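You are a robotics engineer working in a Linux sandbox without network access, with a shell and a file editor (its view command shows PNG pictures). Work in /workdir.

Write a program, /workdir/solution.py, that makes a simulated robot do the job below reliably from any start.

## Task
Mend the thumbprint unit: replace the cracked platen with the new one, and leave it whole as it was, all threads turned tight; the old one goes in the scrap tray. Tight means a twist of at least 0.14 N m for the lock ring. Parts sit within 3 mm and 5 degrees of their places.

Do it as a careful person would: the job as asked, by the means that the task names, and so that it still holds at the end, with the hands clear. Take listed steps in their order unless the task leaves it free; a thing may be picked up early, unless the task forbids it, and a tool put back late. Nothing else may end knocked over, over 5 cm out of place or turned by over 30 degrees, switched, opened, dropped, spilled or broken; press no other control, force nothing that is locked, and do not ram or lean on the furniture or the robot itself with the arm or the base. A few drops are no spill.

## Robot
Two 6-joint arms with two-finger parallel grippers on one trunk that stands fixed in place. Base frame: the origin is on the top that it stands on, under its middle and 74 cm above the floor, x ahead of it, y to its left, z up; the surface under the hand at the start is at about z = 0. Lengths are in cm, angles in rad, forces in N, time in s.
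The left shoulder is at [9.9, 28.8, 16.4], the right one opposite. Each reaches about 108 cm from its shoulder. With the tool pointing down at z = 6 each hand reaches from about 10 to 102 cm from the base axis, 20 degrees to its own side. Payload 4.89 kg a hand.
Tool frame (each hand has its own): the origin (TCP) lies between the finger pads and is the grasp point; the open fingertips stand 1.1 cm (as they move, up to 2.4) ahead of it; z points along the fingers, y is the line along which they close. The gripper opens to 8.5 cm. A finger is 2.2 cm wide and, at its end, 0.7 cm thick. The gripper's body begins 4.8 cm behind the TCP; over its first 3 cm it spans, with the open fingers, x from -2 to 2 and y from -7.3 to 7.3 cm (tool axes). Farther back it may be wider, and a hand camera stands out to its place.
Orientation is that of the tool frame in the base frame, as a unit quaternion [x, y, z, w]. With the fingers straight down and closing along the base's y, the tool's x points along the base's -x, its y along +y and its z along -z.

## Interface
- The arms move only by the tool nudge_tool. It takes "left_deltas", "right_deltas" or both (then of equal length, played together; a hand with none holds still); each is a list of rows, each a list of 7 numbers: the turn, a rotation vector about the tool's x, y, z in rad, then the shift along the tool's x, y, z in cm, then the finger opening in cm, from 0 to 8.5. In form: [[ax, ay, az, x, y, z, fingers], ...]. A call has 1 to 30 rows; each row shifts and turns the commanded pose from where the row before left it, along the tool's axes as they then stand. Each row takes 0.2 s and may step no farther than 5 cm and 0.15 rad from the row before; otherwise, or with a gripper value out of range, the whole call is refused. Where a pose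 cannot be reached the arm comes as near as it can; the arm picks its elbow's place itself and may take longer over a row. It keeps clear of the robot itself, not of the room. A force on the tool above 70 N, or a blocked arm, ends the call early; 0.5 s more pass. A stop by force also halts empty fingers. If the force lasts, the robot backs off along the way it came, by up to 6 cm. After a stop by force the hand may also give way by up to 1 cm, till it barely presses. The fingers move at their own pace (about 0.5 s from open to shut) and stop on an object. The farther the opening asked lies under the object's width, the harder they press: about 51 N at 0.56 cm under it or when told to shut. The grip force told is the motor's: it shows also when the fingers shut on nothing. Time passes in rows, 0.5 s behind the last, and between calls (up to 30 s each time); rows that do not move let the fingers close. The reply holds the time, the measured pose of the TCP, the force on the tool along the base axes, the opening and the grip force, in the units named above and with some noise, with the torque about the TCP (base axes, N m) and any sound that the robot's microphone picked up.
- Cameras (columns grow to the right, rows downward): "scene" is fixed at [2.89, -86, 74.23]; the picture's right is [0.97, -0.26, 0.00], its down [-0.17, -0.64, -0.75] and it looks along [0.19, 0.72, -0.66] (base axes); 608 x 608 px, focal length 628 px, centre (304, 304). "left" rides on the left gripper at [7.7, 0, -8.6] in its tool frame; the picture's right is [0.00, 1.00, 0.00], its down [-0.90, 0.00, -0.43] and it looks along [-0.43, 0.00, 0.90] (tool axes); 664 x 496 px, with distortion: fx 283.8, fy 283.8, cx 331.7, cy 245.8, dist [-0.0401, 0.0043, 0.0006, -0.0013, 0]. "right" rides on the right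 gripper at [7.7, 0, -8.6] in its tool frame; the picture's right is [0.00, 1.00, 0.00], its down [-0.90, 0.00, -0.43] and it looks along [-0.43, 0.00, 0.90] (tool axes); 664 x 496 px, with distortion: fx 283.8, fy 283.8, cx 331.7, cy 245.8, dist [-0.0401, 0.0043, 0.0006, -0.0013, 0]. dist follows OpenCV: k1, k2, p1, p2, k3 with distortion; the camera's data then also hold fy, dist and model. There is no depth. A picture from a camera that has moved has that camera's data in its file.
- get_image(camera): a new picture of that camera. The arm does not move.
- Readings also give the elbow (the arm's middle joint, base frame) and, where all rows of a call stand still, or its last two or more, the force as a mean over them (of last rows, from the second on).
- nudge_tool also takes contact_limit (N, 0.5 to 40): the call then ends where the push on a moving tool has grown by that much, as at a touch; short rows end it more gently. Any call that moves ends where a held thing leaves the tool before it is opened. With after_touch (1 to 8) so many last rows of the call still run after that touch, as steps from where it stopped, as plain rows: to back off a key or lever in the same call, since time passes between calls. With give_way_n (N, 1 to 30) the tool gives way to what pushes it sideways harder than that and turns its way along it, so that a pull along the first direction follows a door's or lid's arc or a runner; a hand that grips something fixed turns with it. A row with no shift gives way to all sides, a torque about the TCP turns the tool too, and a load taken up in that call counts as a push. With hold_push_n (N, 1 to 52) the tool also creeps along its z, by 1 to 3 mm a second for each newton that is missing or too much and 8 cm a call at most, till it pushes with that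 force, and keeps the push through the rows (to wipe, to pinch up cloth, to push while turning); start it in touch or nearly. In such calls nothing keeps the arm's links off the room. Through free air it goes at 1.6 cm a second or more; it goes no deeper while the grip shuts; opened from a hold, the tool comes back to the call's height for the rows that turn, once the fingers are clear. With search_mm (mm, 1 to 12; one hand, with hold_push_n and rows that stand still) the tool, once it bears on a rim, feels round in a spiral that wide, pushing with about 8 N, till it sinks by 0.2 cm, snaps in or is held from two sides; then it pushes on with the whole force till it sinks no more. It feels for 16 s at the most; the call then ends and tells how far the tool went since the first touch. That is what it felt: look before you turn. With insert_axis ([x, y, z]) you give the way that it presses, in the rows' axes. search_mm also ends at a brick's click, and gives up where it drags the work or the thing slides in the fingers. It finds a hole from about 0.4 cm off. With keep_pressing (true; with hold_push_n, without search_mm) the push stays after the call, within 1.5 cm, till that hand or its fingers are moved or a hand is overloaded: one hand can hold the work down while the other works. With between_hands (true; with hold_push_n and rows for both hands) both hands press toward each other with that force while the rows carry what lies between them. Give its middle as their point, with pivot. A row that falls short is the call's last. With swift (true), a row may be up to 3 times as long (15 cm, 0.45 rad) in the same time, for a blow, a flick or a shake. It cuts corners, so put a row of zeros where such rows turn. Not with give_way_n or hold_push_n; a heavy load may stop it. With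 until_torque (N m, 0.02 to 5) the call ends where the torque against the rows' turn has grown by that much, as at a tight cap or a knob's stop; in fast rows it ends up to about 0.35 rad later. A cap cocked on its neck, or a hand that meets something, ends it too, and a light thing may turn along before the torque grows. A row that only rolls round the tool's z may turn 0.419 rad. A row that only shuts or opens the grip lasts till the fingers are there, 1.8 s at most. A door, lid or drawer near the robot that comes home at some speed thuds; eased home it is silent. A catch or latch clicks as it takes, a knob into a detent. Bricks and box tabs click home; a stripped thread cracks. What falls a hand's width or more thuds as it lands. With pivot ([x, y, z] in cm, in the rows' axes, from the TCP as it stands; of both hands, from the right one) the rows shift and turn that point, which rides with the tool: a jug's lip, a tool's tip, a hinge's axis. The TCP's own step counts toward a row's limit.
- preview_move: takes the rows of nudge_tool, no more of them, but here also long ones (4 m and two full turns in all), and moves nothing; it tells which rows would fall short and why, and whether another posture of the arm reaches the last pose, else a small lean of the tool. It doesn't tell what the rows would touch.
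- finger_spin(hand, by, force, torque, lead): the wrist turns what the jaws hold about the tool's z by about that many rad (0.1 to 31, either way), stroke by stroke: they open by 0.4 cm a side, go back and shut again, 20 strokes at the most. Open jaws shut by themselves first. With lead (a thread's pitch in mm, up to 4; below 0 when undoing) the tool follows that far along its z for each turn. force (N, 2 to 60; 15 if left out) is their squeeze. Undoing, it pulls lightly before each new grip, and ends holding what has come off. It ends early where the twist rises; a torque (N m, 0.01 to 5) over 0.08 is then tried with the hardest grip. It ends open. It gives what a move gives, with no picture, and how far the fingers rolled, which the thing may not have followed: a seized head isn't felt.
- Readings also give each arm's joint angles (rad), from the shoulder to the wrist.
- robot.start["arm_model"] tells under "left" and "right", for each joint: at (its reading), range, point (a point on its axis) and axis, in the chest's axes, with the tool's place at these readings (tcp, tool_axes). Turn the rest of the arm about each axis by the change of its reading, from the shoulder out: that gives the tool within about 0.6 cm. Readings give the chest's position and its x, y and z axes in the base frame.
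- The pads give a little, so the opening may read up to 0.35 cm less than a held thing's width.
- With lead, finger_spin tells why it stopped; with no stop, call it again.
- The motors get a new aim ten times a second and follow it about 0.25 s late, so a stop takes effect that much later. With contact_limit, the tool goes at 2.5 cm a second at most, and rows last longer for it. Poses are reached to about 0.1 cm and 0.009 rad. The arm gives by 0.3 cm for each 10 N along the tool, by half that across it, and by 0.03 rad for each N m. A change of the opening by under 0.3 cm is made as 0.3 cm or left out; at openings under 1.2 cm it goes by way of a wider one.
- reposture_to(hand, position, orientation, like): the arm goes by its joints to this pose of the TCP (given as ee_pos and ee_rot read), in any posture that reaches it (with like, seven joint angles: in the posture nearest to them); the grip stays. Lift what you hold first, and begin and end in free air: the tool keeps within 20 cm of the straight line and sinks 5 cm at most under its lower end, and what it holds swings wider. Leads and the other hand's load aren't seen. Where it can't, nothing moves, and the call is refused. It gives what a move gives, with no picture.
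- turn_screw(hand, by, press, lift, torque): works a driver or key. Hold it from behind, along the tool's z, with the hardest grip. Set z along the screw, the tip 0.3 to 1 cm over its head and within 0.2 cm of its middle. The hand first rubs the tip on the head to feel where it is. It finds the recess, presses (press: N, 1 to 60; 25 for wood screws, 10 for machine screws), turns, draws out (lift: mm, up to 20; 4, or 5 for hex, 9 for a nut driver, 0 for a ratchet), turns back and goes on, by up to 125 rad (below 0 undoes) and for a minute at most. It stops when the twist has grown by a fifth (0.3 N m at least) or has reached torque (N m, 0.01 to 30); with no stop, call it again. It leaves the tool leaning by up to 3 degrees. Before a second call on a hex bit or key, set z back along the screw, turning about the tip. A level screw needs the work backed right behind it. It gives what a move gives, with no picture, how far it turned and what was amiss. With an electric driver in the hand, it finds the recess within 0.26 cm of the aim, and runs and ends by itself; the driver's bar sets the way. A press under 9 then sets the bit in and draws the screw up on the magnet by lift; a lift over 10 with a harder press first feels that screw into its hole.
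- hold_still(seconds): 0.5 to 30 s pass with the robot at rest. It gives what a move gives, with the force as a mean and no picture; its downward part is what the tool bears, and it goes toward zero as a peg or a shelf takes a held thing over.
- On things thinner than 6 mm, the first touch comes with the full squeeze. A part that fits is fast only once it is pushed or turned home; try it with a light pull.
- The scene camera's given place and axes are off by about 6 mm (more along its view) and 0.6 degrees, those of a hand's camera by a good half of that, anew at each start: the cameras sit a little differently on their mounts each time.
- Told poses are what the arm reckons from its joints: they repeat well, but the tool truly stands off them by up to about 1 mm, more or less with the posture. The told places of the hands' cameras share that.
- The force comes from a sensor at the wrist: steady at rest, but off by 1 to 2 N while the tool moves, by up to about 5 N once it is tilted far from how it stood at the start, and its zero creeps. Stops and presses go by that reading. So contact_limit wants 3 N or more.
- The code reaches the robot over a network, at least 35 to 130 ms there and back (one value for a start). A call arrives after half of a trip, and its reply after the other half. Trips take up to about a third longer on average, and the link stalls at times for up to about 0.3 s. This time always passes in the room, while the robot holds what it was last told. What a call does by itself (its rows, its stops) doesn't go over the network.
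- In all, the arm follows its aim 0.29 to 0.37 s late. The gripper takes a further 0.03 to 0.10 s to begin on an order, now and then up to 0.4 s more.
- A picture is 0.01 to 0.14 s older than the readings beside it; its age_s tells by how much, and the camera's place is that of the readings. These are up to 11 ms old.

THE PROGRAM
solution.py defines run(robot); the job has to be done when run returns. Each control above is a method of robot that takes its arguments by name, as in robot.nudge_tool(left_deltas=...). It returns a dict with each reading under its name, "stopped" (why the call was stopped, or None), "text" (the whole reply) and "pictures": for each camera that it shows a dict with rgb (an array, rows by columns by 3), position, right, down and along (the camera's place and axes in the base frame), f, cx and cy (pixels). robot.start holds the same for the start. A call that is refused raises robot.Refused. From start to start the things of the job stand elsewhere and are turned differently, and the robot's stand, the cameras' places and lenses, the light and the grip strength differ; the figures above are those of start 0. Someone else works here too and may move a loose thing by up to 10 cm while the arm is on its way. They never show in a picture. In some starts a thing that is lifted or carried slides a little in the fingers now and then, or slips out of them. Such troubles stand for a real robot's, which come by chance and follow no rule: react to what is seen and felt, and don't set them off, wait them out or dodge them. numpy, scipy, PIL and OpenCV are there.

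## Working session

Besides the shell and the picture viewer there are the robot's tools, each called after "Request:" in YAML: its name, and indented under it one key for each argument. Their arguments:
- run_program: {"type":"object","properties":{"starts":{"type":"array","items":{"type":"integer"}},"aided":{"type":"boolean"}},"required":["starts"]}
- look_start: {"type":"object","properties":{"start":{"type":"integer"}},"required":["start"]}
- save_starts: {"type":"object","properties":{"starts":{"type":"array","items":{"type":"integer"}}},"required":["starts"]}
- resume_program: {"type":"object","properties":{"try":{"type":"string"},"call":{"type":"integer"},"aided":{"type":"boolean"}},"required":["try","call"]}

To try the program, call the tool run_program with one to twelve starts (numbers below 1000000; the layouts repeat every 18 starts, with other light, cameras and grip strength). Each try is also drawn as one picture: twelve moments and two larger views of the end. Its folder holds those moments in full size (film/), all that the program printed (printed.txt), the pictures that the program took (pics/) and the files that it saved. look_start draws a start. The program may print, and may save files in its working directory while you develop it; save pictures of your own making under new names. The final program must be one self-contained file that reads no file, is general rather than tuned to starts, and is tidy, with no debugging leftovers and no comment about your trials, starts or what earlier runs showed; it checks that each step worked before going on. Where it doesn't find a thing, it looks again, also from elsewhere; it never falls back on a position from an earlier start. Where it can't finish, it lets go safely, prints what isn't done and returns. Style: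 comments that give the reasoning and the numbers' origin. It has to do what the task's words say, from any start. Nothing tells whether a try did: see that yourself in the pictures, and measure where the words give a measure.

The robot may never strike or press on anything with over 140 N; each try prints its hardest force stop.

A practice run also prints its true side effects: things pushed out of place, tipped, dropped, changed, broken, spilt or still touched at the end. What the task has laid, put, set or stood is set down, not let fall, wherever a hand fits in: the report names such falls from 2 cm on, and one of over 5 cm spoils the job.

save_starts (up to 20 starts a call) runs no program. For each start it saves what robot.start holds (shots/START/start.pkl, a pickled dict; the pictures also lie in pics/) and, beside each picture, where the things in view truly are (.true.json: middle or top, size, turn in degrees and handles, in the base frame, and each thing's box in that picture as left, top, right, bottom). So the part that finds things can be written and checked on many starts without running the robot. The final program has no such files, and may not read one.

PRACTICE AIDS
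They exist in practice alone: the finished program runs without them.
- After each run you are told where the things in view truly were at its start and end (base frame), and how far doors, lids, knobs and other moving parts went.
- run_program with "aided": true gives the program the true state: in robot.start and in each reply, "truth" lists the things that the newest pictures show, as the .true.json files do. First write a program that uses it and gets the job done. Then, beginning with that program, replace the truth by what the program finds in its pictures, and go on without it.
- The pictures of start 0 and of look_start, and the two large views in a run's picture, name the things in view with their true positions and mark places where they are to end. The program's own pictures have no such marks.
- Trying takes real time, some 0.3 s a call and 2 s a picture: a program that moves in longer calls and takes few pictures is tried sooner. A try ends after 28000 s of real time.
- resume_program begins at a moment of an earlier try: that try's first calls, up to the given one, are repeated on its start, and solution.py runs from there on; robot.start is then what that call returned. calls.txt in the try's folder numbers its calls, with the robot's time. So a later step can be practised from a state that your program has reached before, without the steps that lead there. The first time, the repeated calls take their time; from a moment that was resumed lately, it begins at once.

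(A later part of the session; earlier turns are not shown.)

Request:
run_program:
  starts: [2,5,7,8,11,12,13,14,15,16,17,10]
  aided: true

```text
start 2: the program ran to its end; ended at 920 s after 725 calls; force stops 0; side effects: none; picture: runs/027_start2/film.png
truly, at the start (base frame, cm): thumbprint unit middle [22.3, -5.1, 3.2], turned -98.0 degrees; platen middle [35.9, -18.4, 1.6], turned -102.0 degrees; finger guide middle [22.3, -5.1, 6.9], turned -98.0 degrees; cracked platen middle [22.3, -5.1, 7.1], turned -98.0 degrees; scrap tray top [17.0, 19.0, 0.4], turned -90.0 degrees; leaflet middle [42.6, -44.8, 13.3], turned -99.0 degrees; scrap tray middle [17.0, 19.0, 1.4], turned -90.0 degrees
truly, at the end (base frame, cm): thumbprint unit middle [22.2, -5.2, 3.2], turned -98.0 degrees; platen middle [22.3, -5.2, 7.1], turned -110.0 degrees; lock ring middle [22.2, -5.2, 7.0], turned -42.0 degrees; finger guide middle [22.2, -5.2, 6.9], turned -98.0 degrees; cracked platen middle [17.0, 18.9, 1.8], turned 170.0 degrees; scrap tray top [17.0, 19.0, 0.4], turned -90.0 degrees; leaflet middle [42.6, -44.8, 13.3], turned -99.0 degrees
Trouble: the seal with the cracked platen slipped out of the fingers
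The unit is mended.
time 919.5 calls 725 pics 73

start 5: the program ran to its end; ended at 1386 s after 1124 calls; force stops 0; side effects: none; picture: runs/027_start5/film.png
truly, at the start (base frame, cm): thumbprint unit middle [21.6, 2.3, 3.2], turned -150.0 degrees; platen middle [21.1, -15.6, 1.6], turned 133.0 degrees; lock ring middle [21.6, 2.3, 7.0], turned -150.0 degrees; finger guide middle [21.6, 2.3, 6.9], turned -150.0 degrees; cracked platen middle [21.6, 2.3, 7.1], turned -150.0 degrees; scrap tray top [32.0, 24.0, 0.4], turned -90.0 degrees; leaflet middle [56.0, -33.8, 13.3], turned -102.0 degrees; scrap tray middle [32.0, 24.0, 1.4], turned -90.0 degrees
truly, at the end (base frame, cm): thumbprint unit middle [21.5, 2.2, 3.2], turned -150.0 degrees; platen middle [21.5, 2.2, 7.1], turned 158.0 degrees; lock ring middle [21.5, 2.2, 7.0], turned 154.0 degrees; finger guide middle [21.5, 2.2, 6.9], turned -150.0 degrees; cracked platen middle [32.0, 24.0, 1.8], turned 80.0 degrees; scrap tray top [32.0, 24.0, 0.4], turned -90.0 degrees; leaflet middle [56.0, -33.8, 13.3], turned -102.0 degrees; scrap tray middle [32.0, 24.0, 1.4], turned -90.0 degrees
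Trouble: the lock ring slipped out of the fingers
Trouble: the new platen is not where it was
Trouble: the lock ring slipped out of the fingers
Trouble: the lock ring slipped out of the fingers
The unit is mended.
time 1386.1 calls 1124 pics 130

start 7: the program ran to its end; ended at 932 s after 746 calls; force stops 0; side effects: none; picture: runs/027_start7/film.png
truly, at the start (base frame, cm): thumbprint unit middle [9.9, -14.6, 3.2], turned -48.0 degrees; platen middle [28.2, -4.9, 1.6], turned -170.0 degrees; finger guide middle [9.9, -14.6, 6.9], turned -48.0 degrees; cracked platen middle [9.9, -14.6, 7.1], turned -48.0 degrees; scrap tray top [22.0, 14.0, 0.4], turned -90.0 degrees; leaflet middle [39.2, -36.5, 13.3], turned -106.0 degrees
truly, at the end (base frame, cm): thumbprint unit middle [9.8, -14.7, 3.2], turned -48.0 degrees; platen middle [9.8, -14.8, 7.1], turned -154.0 degrees; platen seal middle [9.8, -14.8, 7.7], turned -161.0 degrees; lock ring middle [9.8, -14.7, 7.0], turned 32.0 degrees; finger guide middle [9.8, -14.7, 6.9], turned -48.0 degrees; cracked platen middle [22.6, 13.6, 1.8], turned -124.0 degrees; scrap tray top [22.0, 14.0, 0.4], turned -90.0 degrees; leaflet middle [39.2, -36.5, 13.3], turned -106.0 degrees
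Trouble: the seal is not where it was
The unit is mended.
time 931.5 calls 746 pics 72

start 8: the program ran to its end; ended at 885 s after 676 calls; force stops 0; side effects: none; picture: runs/027_start8/film.png
truly, at the start (base frame, cm): thumbprint unit middle [17.4, -5.8, 3.2], turned -73.0 degrees; platen middle [32.5, -3.1, 1.6], turned -110.0 degrees; finger guide middle [17.4, -5.8, 6.9], turned -73.0 degrees; cracked platen middle [17.4, -5.8, 7.1], turned -73.0 degrees; scrap tray top [27.0, 19.0, 0.4], turned -90.0 degrees; leaflet middle [41.8, -35.8, 13.3], turned -85.0 degrees; scrap tray middle [27.0, 19.0, 1.4], turned -90.0 degrees
truly, at the end (base frame, cm): thumbprint unit middle [17.3, -5.9, 3.2], turned -73.0 degrees; platen middle [17.3, -6.0, 7.1], turned -93.0 degrees; platen seal middle [17.4, -5.9, 7.7], turned 175.0 degrees; lock ring middle [17.3, -5.9, 7.0], turned -20.0 degrees; finger guide middle [17.3, -5.9, 6.9], turned -73.0 degrees; cracked platen middle [27.0, 19.5, 1.8], turned -112.0 degrees; scrap tray top [27.0, 19.0, 0.4], turned -90.0 degrees; leaflet middle [41.8, -35.8, 13.3], turned -85.0 degrees; scrap tray middle [27.0, 19.0, 1.4], turned -90.0 degrees
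The unit is mended.
time 884.7 calls 676 pics 61

start 11: the program ran to its end; ended at 1119 s after 894 calls; force stops 0; side effects: none; picture: runs/027_start11/film.png
truly, at the start (base frame, cm): thumbprint unit middle [31.6, -13.3, 3.2], turned -69.0 degrees; platen middle [23.5, -36.3, 1.6], turned 110.0 degrees; lock ring middle [31.6, -13.3, 7.0], turned -69.0 degrees; finger guide middle [31.6, -13.3, 6.9], turned -69.0 degrees; cracked platen middle [31.6, -13.3, 7.1], turned -69.0 degrees; scrap tray top [27.0, 19.0, 0.4], turned -90.0 degrees; leaflet middle [53.7, -41.5, 13.3], turned -90.0 degrees
truly, at the end (base frame, cm): thumbprint unit middle [31.4, -13.4, 3.2], turned -10.0 degrees; platen middle [31.4, -13.4, 7.1], turned 112.0 degrees; platen seal middle [31.4, -13.4, 7.7], turned 34.0 degrees; lock ring middle [31.4, -13.4, 7.0], turned 173.0 degrees; finger guide middle [31.4, -13.4, 6.9], turned -10.0 degrees; cracked platen middle [26.7, 18.7, 1.8], turned 67.0 degrees; scrap tray top [27.0, 19.0, 0.4], turned -90.0 degrees; leaflet middle [53.7, -41.5, 13.3], turned -90.0 degrees; scrap tray middle [27.0, 19.0, 1.4], turned -90.0 degrees
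Trouble: the lock ring slipped out of the fingers
Trouble: the unit is not where it was
Trouble: the new platen slipped out of the fingers
The unit is mended.
time 1119.4 calls 894 pics 102

start 12: the program ran to its end; ended at 837 s after 678 calls; force stops 0; side effects: none; picture: runs/027_start12/film.png
truly, at the start (base frame, cm): thumbprint unit middle [13.4, 6.8, 3.2], turned -106.0 degrees; platen middle [28.7, 1.8, 1.6], turned 12.0 degrees; finger guide middle [13.4, 6.8, 6.9], turned -106.0 degrees; cracked platen middle [13.4, 6.8, 7.1], turned -106.0 degrees; scrap tray top [22.0, 29.0, 0.4], turned -90.0 degrees
truly, at the end (base frame, cm): thumbprint unit middle [13.3, 6.7, 3.2], turned -106.0 degrees; platen middle [13.3, 6.7, 7.1], turned 14.0 degrees; platen seal middle [13.4, 6.6, 7.7], turned 142.0 degrees; cracked platen middle [21.6, 29.2, 1.8], turned 47.0 degrees; scrap tray top [22.0, 29.0, 0.4], turned -90.0 degrees; leaflet middle [42.7, -32.8, 13.3], turned -77.0 degrees; scrap tray middle [22.0, 29.0, 1.4], turned -90.0 degrees
The unit is mended.
time 837.3 calls 678 pics 61

start 13: the program ran to its end; ended at 888 s after 736 calls; force stops 0; side effects: none; picture: runs/027_start13/film.png
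truly, at the start (base frame, cm): thumbprint unit middle [20.7, 3.1, 3.2], turned -68.0 degrees; platen middle [31.8, -26.2, 1.6], turned -120.0 degrees; finger guide middle [20.7, 3.1, 6.9], turned -68.0 degrees; cracked platen middle [20.7, 3.1, 7.1], turned -68.0 degrees; scrap tray top [32.0, 24.0, 0.4], turned -90.0 degrees; leaflet middle [49.8, -34.0, 13.3], turned -83.0 degrees; scrap tray middle [32.0, 24.0, 1.4], turned -90.0 degrees
truly, at the end (base frame, cm): thumbprint unit middle [20.6, 3.0, 3.2], turned -68.0 degrees; platen seal middle [20.6, 3.0, 7.7], turned -180.0 degrees; finger guide middle [20.6, 3.0, 6.9], turned -68.0 degrees; cracked platen middle [32.0, 24.5, 1.8], turned -99.0 degrees; scrap tray top [32.0, 24.0, 0.4], turned -90.0 degrees; leaflet middle [49.8, -34.0, 13.3], turned -83.0 degrees; scrap tray middle [32.0, 24.0, 1.4], turned -90.0 degrees
The unit is mended.
time 888.3 calls 736 pics 62

start 14: the program ran to its end; ended at 947 s after 794 calls; force stops 0; side effects: none; picture: runs/027_start14/film.png
truly, at the start (base frame, cm): thumbprint unit middle [14.7, -8.9, 3.2], turned -95.0 degrees; platen middle [27.7, -9.3, 1.6], turned 50.0 degrees; lock ring middle [14.7, -8.9, 7.0], turned -95.0 degrees; finger guide middle [14.7, -8.9, 6.9], turned -95.0 degrees; cracked platen middle [14.7, -8.9, 7.1], turned -95.0 degrees; scrap tray top [22.0, 14.0, 0.4], turned -90.0 degrees; leaflet middle [45.9, -43.6, 13.3], turned -104.0 degrees; scrap tray middle [22.0, 14.0, 1.4], turned -90.0 degrees
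truly, at the end (base frame, cm): thumbprint unit middle [14.6, -9.0, 3.2], turned -95.0 degrees; platen middle [14.5, -9.1, 7.1], turned 48.0 degrees; platen seal middle [14.5, -9.0, 7.7], turned 162.0 degrees; lock ring middle [14.6, -9.0, 7.0], turned -30.0 degrees; finger guide middle [14.6, -9.0, 6.9], turned -95.0 degrees; cracked platen middle [22.2, 13.9, 1.8], turned -125.0 degrees; scrap tray top [22.0, 14.0, 0.4], turned -90.0 degrees; leaflet middle [45.9, -43.6, 13.3], turned -104.0 degrees
Trouble: the lock ring slipped out of the fingers
The unit is mended.
time 947.0 calls 794 pics 75

start 15: the program ran to its end; ended at 842 s after 686 calls; force stops 0; side effects: none; picture: runs/027_start15/film.png
truly, at the start (base frame, cm): thumbprint unit middle [22.5, 0.4, 3.2], turned -10.0 degrees; platen middle [15.4, -27.4, 1.6], turned 29.0 degrees; finger guide middle [22.5, 0.4, 6.9], turned -10.0 degrees; cracked platen middle [22.5, 0.4, 7.1], turned -10.0 degrees; leaflet middle [49.4, -32.2, 13.3], turned -104.0 degrees; scrap tray middle [32.0, 24.0, 1.4], turned -90.0 degrees
truly, at the end (base frame, cm): thumbprint unit middle [22.4, 0.3, 3.2], turned -10.0 degrees; platen middle [22.4, 0.3, 7.1], turned 13.0 degrees; platen seal middle [22.4, 0.3, 7.7], turned -101.0 degrees; lock ring middle [22.4, 0.3, 7.0], turned 61.0 degrees; finger guide middle [22.4, 0.3, 6.9], turned -10.0 degrees; cracked platen middle [31.9, 24.1, 1.8], turned -100.0 degrees; scrap tray top [32.0, 24.0, 0.4], turned -90.0 degrees; leaflet middle [49.4, -32.2, 13.3], turned -104.0 degrees; scrap tray middle [32.0, 24.0, 1.4], turned -90.0 degrees
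The unit is mended.
time 842.1 calls 686 pics 64

start 16: the program ran to its end; ended at 972 s after 772 calls; force stops 0; side effects: none; picture: runs/027_start16/film.png
truly, at the start (base frame, cm): thumbprint unit middle [31.8, -10.6, 3.2], turned -6.0 degrees; platen middle [13.0, -10.9, 1.6], turned 151.0 degrees; finger guide middle [31.8, -10.6, 6.9], turned -6.0 degrees; cracked platen middle [31.8, -10.6, 7.1], turned -6.0 degrees; scrap tray top [27.0, 19.0, 0.4], turned -90.0 degrees; leaflet middle [56.3, -41.5, 13.3], turned -92.0 degrees
truly, at the end (base frame, cm): thumbprint unit middle [31.6, -10.6, 3.2], turned -5.0 degrees; platen middle [31.6, -10.6, 7.1], turned 146.0 degrees; platen seal middle [31.6, -10.6, 7.7], turned -95.0 degrees; lock ring middle [31.6, -10.6, 7.0], turned 75.0 degrees; finger guide middle [31.6, -10.6, 6.9], turned -5.0 degrees; cracked platen middle [26.8, 19.0, 1.8], turned -111.0 degrees; scrap tray top [27.0, 19.0, 0.4], turned -90.0 degrees; leaflet middle [56.3, -41.5, 13.3], turned -92.0 degrees; scrap tray middle [27.0, 19.0, 1.4], turned -90.0 degrees
The unit is mended.
time 972.4 calls 772 pics 64

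start 17: the program ran to its end; ended at 793 s after 667 calls; force stops 0; side effects: none; picture: runs/027_start17/film.png
truly, at the start (base frame, cm): thumbprint unit middle [19.3, 3.5, 3.2], turned -115.0 degrees; platen middle [35.9, -18.2, 1.6], turned 66.0 degrees; finger guide middle [19.3, 3.5, 6.9], turned -115.0 degrees; cracked platen middle [19.3, 3.5, 7.1], turned -115.0 degrees; scrap tray top [32.0, 24.0, 0.4], turned -90.0 degrees; leaflet middle [55.3, -37.3, 13.3], turned -96.0 degrees; scrap tray middle [32.0, 24.0, 1.4], turned -90.0 degrees
truly, at the end (base frame, cm): thumbprint unit middle [19.1, 3.4, 3.2], turned -115.0 degrees; platen middle [19.2, 3.5, 7.1], turned 56.0 degrees; platen seal middle [19.1, 3.4, 7.7], turned 132.0 degrees; lock ring middle [19.1, 3.4, 7.0], turned -19.0 degrees; finger guide middle [19.1, 3.4, 6.9], turned -115.0 degrees; cracked platen middle [32.3, 23.6, 1.8], turned -101.0 degrees; scrap tray top [32.0, 24.0, 0.4], turned -90.0 degrees; leaflet middle [55.3, -37.3, 13.3], turned -96.0 degrees; scrap tray middle [32.0, 24.0, 1.4], turned -90.0 degrees
The unit is mended.
time 793.3 calls 667 pics 61

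start 10: the program ran to its end; ended at 310 s after 290 calls; force stops 0; side effects: none; picture: runs/027_start10/film.png
truly, at the start (base frame, cm): thumbprint unit middle [15.3, 15.0, 3.2], turned 110.0 degrees; platen middle [4.5, 8.9, 1.6], turned -3.0 degrees; finger guide middle [15.3, 15.0, 6.9], turned 110.0 degrees; cracked platen middle [15.3, 15.0, 7.1], turned 110.0 degrees; scrap tray top [22.6, -11.3, 0.4], turned 135.0 degrees; scrap tray middle [22.6, -11.3, 1.4], turned 135.0 degrees
truly, at the end (base frame, cm): thumbprint unit middle [18.0, 14.8, 3.2], turned -179.0 degrees; platen middle [4.5, 8.9, 1.6], turned -3.0 degrees; lock ring middle [18.0, 14.8, 7.0], turned -179.0 degrees; finger guide middle [32.1, 14.9, 1.9], turned -179.0 degrees; cracked platen middle [18.0, 14.7, 7.1], turned -177.0 degrees; scrap tray top [22.6, -11.3, 0.4], turned 135.0 degrees
Trouble: the finger guide does not come off
Trouble: the unit is not to be seen
Trouble: the unit is not to be seen
Trouble: the unit is not to be seen
Trouble: the unit is not to be seen
Trouble: the unit is not to be seen
Trouble: the unit is not to be seen
Trouble: the unit is not to be seen
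Not done: take off the finger guide; undo the lock ring; take the cracked platen out; set the seal aside; lay the cracked platen in the tray; put in the new platen; put in the seal; put in the lock ring; put in the finger guide
time 310.0 calls 290 pics 58
```

```bash
cd /workdir && grep -v 'SHORT\|chose' runs/027_start10/log.txt | awk '/STEP take off the finger/{f=1} f' | head -48 | cut -c1-190; echo; grep -v 'SHORT\|chose\|pressed' runs/027_start11/log.txt | grep -B42 'unit is not where' | cut -c1-170
```

```text
  55.8 c56 STEP take off the finger guide
  58.0 c60   v013 l [15.26 15.07 12.86] -2.8 unit15.3,15.0,0.0/y110 plat4.5,8.9,0.0 ring15.3,15.0,5.6 guid15.3,15.0,5.0/y110 old15.3,15.0,5.5 tray22.6,-11.3,0.0
  58.0 c60 see unit [15.24 15.02] 109.71 1.85 [0.97]
  66.6 c67    SOUND heard pop [0.0, 0.3, -0.9] [0.0, 0.1, 0.3]
  68.2 c67 closed finger guide 5.47 [0.3 0.3 0. ]
  68.2 c68   v014 l [15.29 15.06  8.39] -2.8 unit15.2,15.1,0.0/y110 plat4.5,8.9,0.0 ring15.2,15.1,5.6 guid15.3,15.1,5.0/y110 old15.2,15.1,5.5 tray22.6,-11.3,0.0
  68.2 c68 held finger guide [ 0.04 -0.02  0.  ] -0.11
  68.2 c69    SOUND heard snap [0.5, 0.0, -0.3] [-2.3, 1.9, -11.9]
  69.8 c69 pull 0.01 [ -2.    2.1 -12.2]
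  72.1 c70 pull 0.01 [ -0.8   0.7 -16.7]
  74.3 c71 pull 0.03 [ -0.3   0.  -18. ]
  76.6 c72 pull 0.03 [  0.2   0.1 -19.1]
  78.9 c73 pull 0.04 [  0.2  -0.3 -19.2]
  81.1 c74 pull 0.04 [  0.5   0.2 -18.8]
  83.4 c75 pull 0.06 [  0.3   0.3 -19.1]
  85.7 c76 pull 0.06 [  0.3   0.2 -18.9]
  87.9 c77 pull 0.08 [  0.6   0.  -18.9]
  90.2 c78 pull 0.08 [  0.2   0.4 -18.9]
  92.5 c79 TROUBLE the finger guide does not come off
 103.4 c87   v015 l [15.29 14.94 22.01] -0.76 unit15.3,14.9,13.5/y-133 plat4.5,8.9,0.0 ring15.3,14.9,19.1 guid15.3,14.9,18.6/y-133 old15.3,14.9,19.1 tray22.6,-11.3,0.0
 104.7 c90   v016 l [15.29 14.94 22.01] -0.76 unit15.3,14.9,13.5/y-133 plat4.5,8.9,0.0 ring15.3,14.9,19.1 guid15.3,14.9,18.6/y-133 old15.3,14.9,19.1 tray22.6,-11.3,0.0
 109.4 c95   v017 l [15.21 15.08 21.97] 0.74 unit15.2,15.1,13.5/y-47 plat4.5,8.9,0.0 ring15.2,15.1,19.1 guid15.2,15.1,18.6/y-47 old15.2,15.1,19.1 tray22.6,-11.3,0.0
 116.2 c100   v018 l [15.21 15.09 21.96] -2.25 unit15.2,15.1,13.5/y141 plat4.5,8.9,0.0 ring15.2,15.1,19.1 guid15.2,15.1,18.5/y141 old15.2,15.1,19.0 tray22.6,-11.3,0.0
 122.1 c105   v019 l [15.28 15.11 21.98] 0.04 unit15.3,15.1,13.5/y-87 plat4.5,8.9,0.0 ring15.3,15.1,19.1 guid15.3,15.1,18.5/y-87 old15.3,15.1,19.0 tray22.6,-11.3,0.0
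 127.0 c110   v020 l [15.25 14.98 22.01] -1.56 unit15.2,14.9,13.6/y-179 plat4.5,8.9,0.0 ring15.2,15.0,19.2 guid15.2,15.0,18.6/y-179 old15.2,15.0,19.1 tray22.6,-11.3,0.0
 127.0 c110 TROUBLE the unit is not to be seen
 130.7 c115   v021 l [15.23 14.99 22.03] -0.75 unit15.3,15.0,13.5/y-133 plat4.5,8.9,0.0 ring15.3,15.0,19.2 guid15.3,15.0,18.6/y-133 old15.3,15.0,19.1 tray22.6,-11.3,0.0
 132.1 c118   v022 l [15.23 14.99 22.02] -0.75 unit15.3,15.0,13.5/y-133 plat4.5,8.9,0.0 ring15.3,15.0,19.1 guid15.3,15.0,18.6/y-133 old15.3,15.0,19.1 tray22.6,-11.3,0.0
 136.7 c123   v023 l [15.14 15.03 22.02] 0.74 unit15.2,15.0,13.5/y-48 plat4.5,8.9,0.0 ring15.2,15.1,19.1 guid15.2,15.1,18.6/y-48 old15.2,15.0,19.1 tray22.6,-11.3,0.0
 143.5 c128   v024 l [15.15 15.03 22.05] -2.25 unit15.1,15.0,13.6/y141 plat4.5,8.9,0.0 ring15.2,15.0,19.2 guid15.2,15.0,18.6/y141 old15.2,15.0,19.1 tray22.6,-11.3,0.0
 149.4 c133   v025 l [15.28 15.   22.04] 0.04 unit15.3,15.0,13.6/y-87 plat4.5,8.9,0.0 ring15.3,15.0,19.2 guid15.3,15.0,18.6/y-87 old15.3,15.0,19.1 tray22.6,-11.3,0.0
 154.1 c138   v026 l [15.3  15.02 21.98] -1.55 unit15.3,15.0,13.5/y-179 plat4.5,8.9,0.0 ring15.3,15.0,19.1 guid15.3,15.0,18.6/y-179 old15.3,15.0,19.0 tray22.6,-11.3,0.0
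 154.1 c138 TROUBLE the unit is not to be seen
 157.7 c143   v027 l [15.14 14.98 22.  ] -0.76 unit15.2,15.0,13.5/y-133 plat4.5,8.9,0.0 ring15.2,15.0,19.1 guid15.2,15.0,18.6/y-133 old15.2,15.0,19.0 tray22.6,-11.3,0.0
 159.0 c146   v028 l [15.27 14.97 22.01] -0.76 unit15.3,15.0,13.5/y-133 plat4.5,8.9,0.0 ring15.3,15.0,19.1 guid15.3,15.0,18.6/y-133 old15.3,15.0,19.1 tray22.6,-11.3,0.0
 163.4 c151   v029 l [15.18 14.99 21.99] 0.74 unit15.2,15.0,13.5/y-48 plat4.5,8.9,0.0 ring15.2,15.0,19.1 guid15.2,15.0,18.5/y-48 old15.2,15.0,19.0 tray22.6,-11.3,0.0
 170.2 c156   v030 l [15.2  14.98 22.04] -2.25 unit15.2,15.0,13.6/y141 plat4.5,8.9,0.0 ring15.2,15.0,19.2 guid15.2,15.0,18.6/y141 old15.2,15.0,19.1 tray22.6,-11.3,0.0
 176.1 c161   v031 l [15.21 14.97 21.98] 0.04 unit15.3,15.0,13.5/y-87 plat4.5,8.9,0.0 ring15.3,15.0,19.1 guid15.3,15.0,18.5/y-87 old15.3,15.0,19.0 tray22.6,-11.3,0.0
 180.9 c166   v032 l [15.19 15.01 21.97] -1.55 unit15.2,15.0,13.5/y-179 plat4.5,8.9,0.0 ring15.2,15.0,19.1 guid15.2,15.0,18.5/y-179 old15.2,15.0,19.0 tray22.6,-11.3,0.0
 180.9 c166 TROUBLE the unit is not to be seen
 184.4 c171   v033 l [15.21 15.03 22.05] -0.76 unit15.3,15.0,13.6/y-133 plat4.5,8.9,0.0 ring15.3,15.0,19.2 guid15.3,15.0,18.6/y-133 old15.3,15.0,19.1 tray22.6,-11.3,0.0
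 185.7 c174   v034 l [15.21 15.03 22.05] -0.76 unit15.3,15.0,13.6/y-133 plat4.5,8.9,0.0 ring15.3,15.0,19.2 guid15.3,15.0,18.6/y-133 old15.3,15.0,19.1 tray22.6,-11.3,0.0
 190.4 c179   v035 l [15.29 15.01 22.09] 0.74 unit15.3,15.1,13.6/y-47 plat4.5,8.9,0.0 ring15.3,15.0,19.2 guid15.3,15.0,18.6/y-47 old15.3,15.0,19.1 tray22.6,-11.3,0.0
 197.2 c184   v036 l [15.3  15.02 22.07] -2.24 unit15.3,15.0,13.6/y141 plat4.5,8.9,0.0 ring15.3,15.0,19.2 guid15.3,15.0,18.6/y141 old15.3,15.0,19.1 tray22.6,-11.3,0.0
 203.1 c189   v037 l [15.32 15.01 22.07] 0.03 unit15.4,15.0,13.6/y-88 plat4.5,8.9,0.0 ring15.4,15.0,19.2 guid15.4,15.0,18.6/y-88 old15.4,15.0,19.1 tray22.6,-11.3,0.0
 207.8 c194   v038 l [15.21 15.02 21.93] -1.55 unit15.2,15.0,13.4/y-179 plat4.5,8.9,0.0 ring15.2,15.0,19.0 guid15.2,15.0,18.5/y-179 old15.2,15.0,19.0 tray22.6,-11.3,0.0
 207.8 c194 TROUBLE the unit is not to be seen
 211.4 c199   v039 l [15.21 15.06 22.05] -0.76 unit15.3,15.0,13.6/y-134 plat4.5,8.9,0.0 ring15.3,15.0,19.1 guid15.3,15.0,18.6/y-133 old15.3,15.0,19.1 tray22.6,-11.3,0.0

 148.3 c122   v022 r [ 31.57 -13.42   8.87] -2.01 unit31.5,-13.3,0.0/y-69 plat23.5,-36.3,0.0 ring31.5,-13.3,5.8 guid15.0,-14.9,0.0/y-69 old31.5,-13.3,5.5 tray27.0,19.0,0.
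 148.3 c122 see unit [ 31.55 -13.4 ] 110.78 1.9 [0.99]
 154.6 c127 closed lock ring 4.33 [-0.1 -0.3 -0.4]
 154.6 c128   v023 r [ 31.49 -13.47   9.06] -2.01 unit31.5,-13.3,0.0/y-69 plat23.5,-36.3,0.0 seal31.5,-13.3,7.3 ring31.5,-13.3,5.8 guid15.0,-14.9,0.0/y-69 old31.5,-13.3,5
 154.6 c128 held lock ring [ 0.03 -0.01  0.  ] 0.16
 166.1 c135   v024 r [ 31.59 -13.49   9.16] -2.02 unit31.5,-13.3,0.0/y-69 plat23.5,-36.3,0.0 seal31.5,-13.3,7.3 ring31.5,-13.3,5.9 guid15.0,-14.9,0.0/y-69 old31.5,-13.3,5
 166.1 c135 see unit [ 31.56 -13.39] 110.73 1.91 [1.0]
 172.4 c140 closed lock ring 4.4 [-0.1  0.1 -0.2]
 172.4 c141   v025 r [ 31.53 -13.36   9.15] -2.01 unit31.5,-13.3,0.0/y-69 plat23.5,-36.3,0.0 seal31.5,-13.3,7.3 ring31.5,-13.3,5.9 guid15.0,-14.9,0.0/y-69 old31.5,-13.3,5
 172.4 c141 held lock ring [ 0.03 -0.01  0.  ] -0.47
 181.1 c145 pull 0.01 [-0.1 -0.5 -1.7]
 181.1 c146    STOP stopped in row 7 (right hand): the held thing left the tool; the commanded pose is now the measured one
 182.9 c146 TROUBLE the lock ring slipped out of the fingers
 194.5 c154   v026 r [ 31.57 -13.35  22.05] 0.49 unit31.5,-13.3,0.0/y-69 plat23.5,-36.3,0.0 seal31.5,-13.3,7.3 ring31.5,-13.3,6.0 guid15.0,-14.9,0.0/y-69 old31.5,-13.3,5.
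 194.5 c154 find unit [ 31.6  -13.39] 110.84 0.92
 200.8 c159   v027 r [ 31.57 -13.38  20.04] -1.81 unit31.5,-13.3,0.0/y-69 plat23.5,-36.3,0.0 seal31.5,-13.3,7.3 ring31.5,-13.3,6.0 guid15.0,-14.9,0.0/y-69 old31.5,-13.3,5
 205.3 c164   v028 r [ 31.55 -13.37  20.01] -0.31 unit31.5,-13.3,0.0/y-69 plat23.5,-36.3,0.0 seal31.5,-13.3,7.3 ring31.5,-13.3,6.0 guid15.0,-14.9,0.0/y-69 old31.5,-13.3,5
 210.1 c169   v029 r [ 31.55 -13.37  19.99] 1.29 unit31.5,-13.3,0.0/y-69 plat23.5,-36.3,0.0 seal31.5,-13.3,7.3 ring31.5,-13.3,6.0 guid15.0,-14.9,0.0/y-69 old31.5,-13.3,5.
 214.6 c174   v030 r [ 31.57 -13.36  19.97] 2.79 unit31.5,-13.3,0.0/y-69 plat23.5,-36.3,0.0 seal31.5,-13.3,7.3 ring31.5,-13.3,6.0 guid15.0,-14.9,0.0/y-69 old31.5,-13.3,5.
 224.3 c180   v031 r [32.54 -9.47 17.36] -1.81 unit31.5,-13.3,0.0/y-69 plat23.5,-36.3,0.0 seal31.5,-13.3,7.3 ring31.5,-13.3,6.0 guid15.0,-14.9,0.0/y-69 old31.5,-13.3,5.5 
 228.8 c185   v032 r [ 27.77 -12.18  17.38] -0.32 unit31.5,-13.3,0.0/y-69 plat23.5,-36.3,0.0 seal31.5,-13.3,7.3 ring31.5,-13.3,6.0 guid15.0,-14.9,0.0/y-69 old31.5,-13.3,5
 233.4 c190   v033 r [ 30.54 -17.21  17.37] 1.29 unit31.5,-13.3,0.0/y-69 plat23.5,-36.3,0.0 seal31.5,-13.3,7.3 ring31.5,-13.3,6.0 guid15.0,-14.9,0.0/y-69 old31.5,-13.3,5.
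 237.9 c195   v034 r [ 35.34 -14.78  17.32] 2.79 unit31.5,-13.3,0.0/y-69 plat23.5,-36.3,0.0 seal31.5,-13.3,7.3 ring31.5,-13.3,6.0 guid15.0,-14.9,0.0/y-69 old31.5,-13.3,5.
 237.9 c195 measured lock ring [ 31.54 -13.32   7.91] [ 31.59 -13.39   6.08] 0.7 1.38
 242.9 c199   v035 r [ 31.58 -13.37  12.99] 2.76 unit31.5,-13.3,0.0/y-69 plat23.5,-36.3,0.0 seal31.5,-13.3,7.3 ring31.5,-13.3,6.0 guid15.0,-14.9,0.0/y-69 old31.5,-13.3,5.
 242.9 c199 see lock ring [ 31.59 -13.38] 38.29 1.37 [0.72, 0.72]
 248.4 c202 closed lock ring 4.28 [ 0.  -0.3  0.2]
 248.4 c203   v036 r [ 31.56 -13.42   9.23] 2.78 unit31.5,-13.3,0.0/y-69 plat23.5,-36.3,0.0 seal31.5,-13.3,7.3 ring31.5,-13.3,6.0 guid15.0,-14.9,0.0/y-69 old31.5,-13.3,5.
 248.4 c203 held lock ring [-0.01 -0.02  0.  ] -0.46
 254.5 c208   v037 r [ 31.55 -13.41   9.2 ] -2.01 unit31.5,-13.3,0.0/y-69 plat23.5,-36.3,0.0 seal31.5,-13.3,7.3 ring31.5,-13.3,6.0 guid15.0,-14.9,0.0/y-69 old31.5,-13.3,5
 254.5 c208 see unit [ 31.54 -13.4 ] 110.74 1.89 [0.99]
 256.4 c209 closed lock ring 4.35 [-0.2  0.1  0.1]
 256.4 c210   v038 r [ 31.53 -13.39   9.2 ] -2.01 unit31.5,-13.3,0.0/y-69 plat23.5,-36.3,0.0 seal31.5,-13.3,7.3 ring31.5,-13.3,6.0 guid15.0,-14.9,0.0/y-69 old31.5,-13.3,5
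 256.4 c210 held lock ring [ 0.   -0.01 -0.  ] 0.57
 263.2 c214 loosened [-1.5   0.1   5.9  -0.05 -0.02 -0.09]
 272.4 c219 pull 0.01 [-0.3  0.1 -1.9]
 279.4 c225   v039 r [46.01 -5.    7.65] 2.99 unit31.5,-13.4,0.0/y-10 plat23.5,-36.3,0.0 seal31.5,-13.4,7.3 ring46.0,-5.0,4.8/t1 guid15.0,-14.9,0.0/y-69 old31.5,-13.4,5.5
 279.4 c225 held lock ring [ 0.13  0.02 -0.38] 0.57
 285.8 c226 set lock ring [46.17 -5.02  0.09] 0.05
 288.8 c228 STEP take the cracked platen out
 292.6 c233   v040 r [ 31.58 -13.4   12.68] 3.11 unit31.5,-13.4,0.0/y-10 plat23.5,-36.3,0.0 seal31.5,-13.4,7.3 ring46.1,-4.9,0.0 guid15.0,-14.9,0.0/y-69 old31.5,-13.4,5.5
 292.6 c233 see unit [ 31.53 -13.9 ] 92.43 0.98 [0.15, 0.23]
 292.6 c233 TROUBLE the unit is not where it was
```

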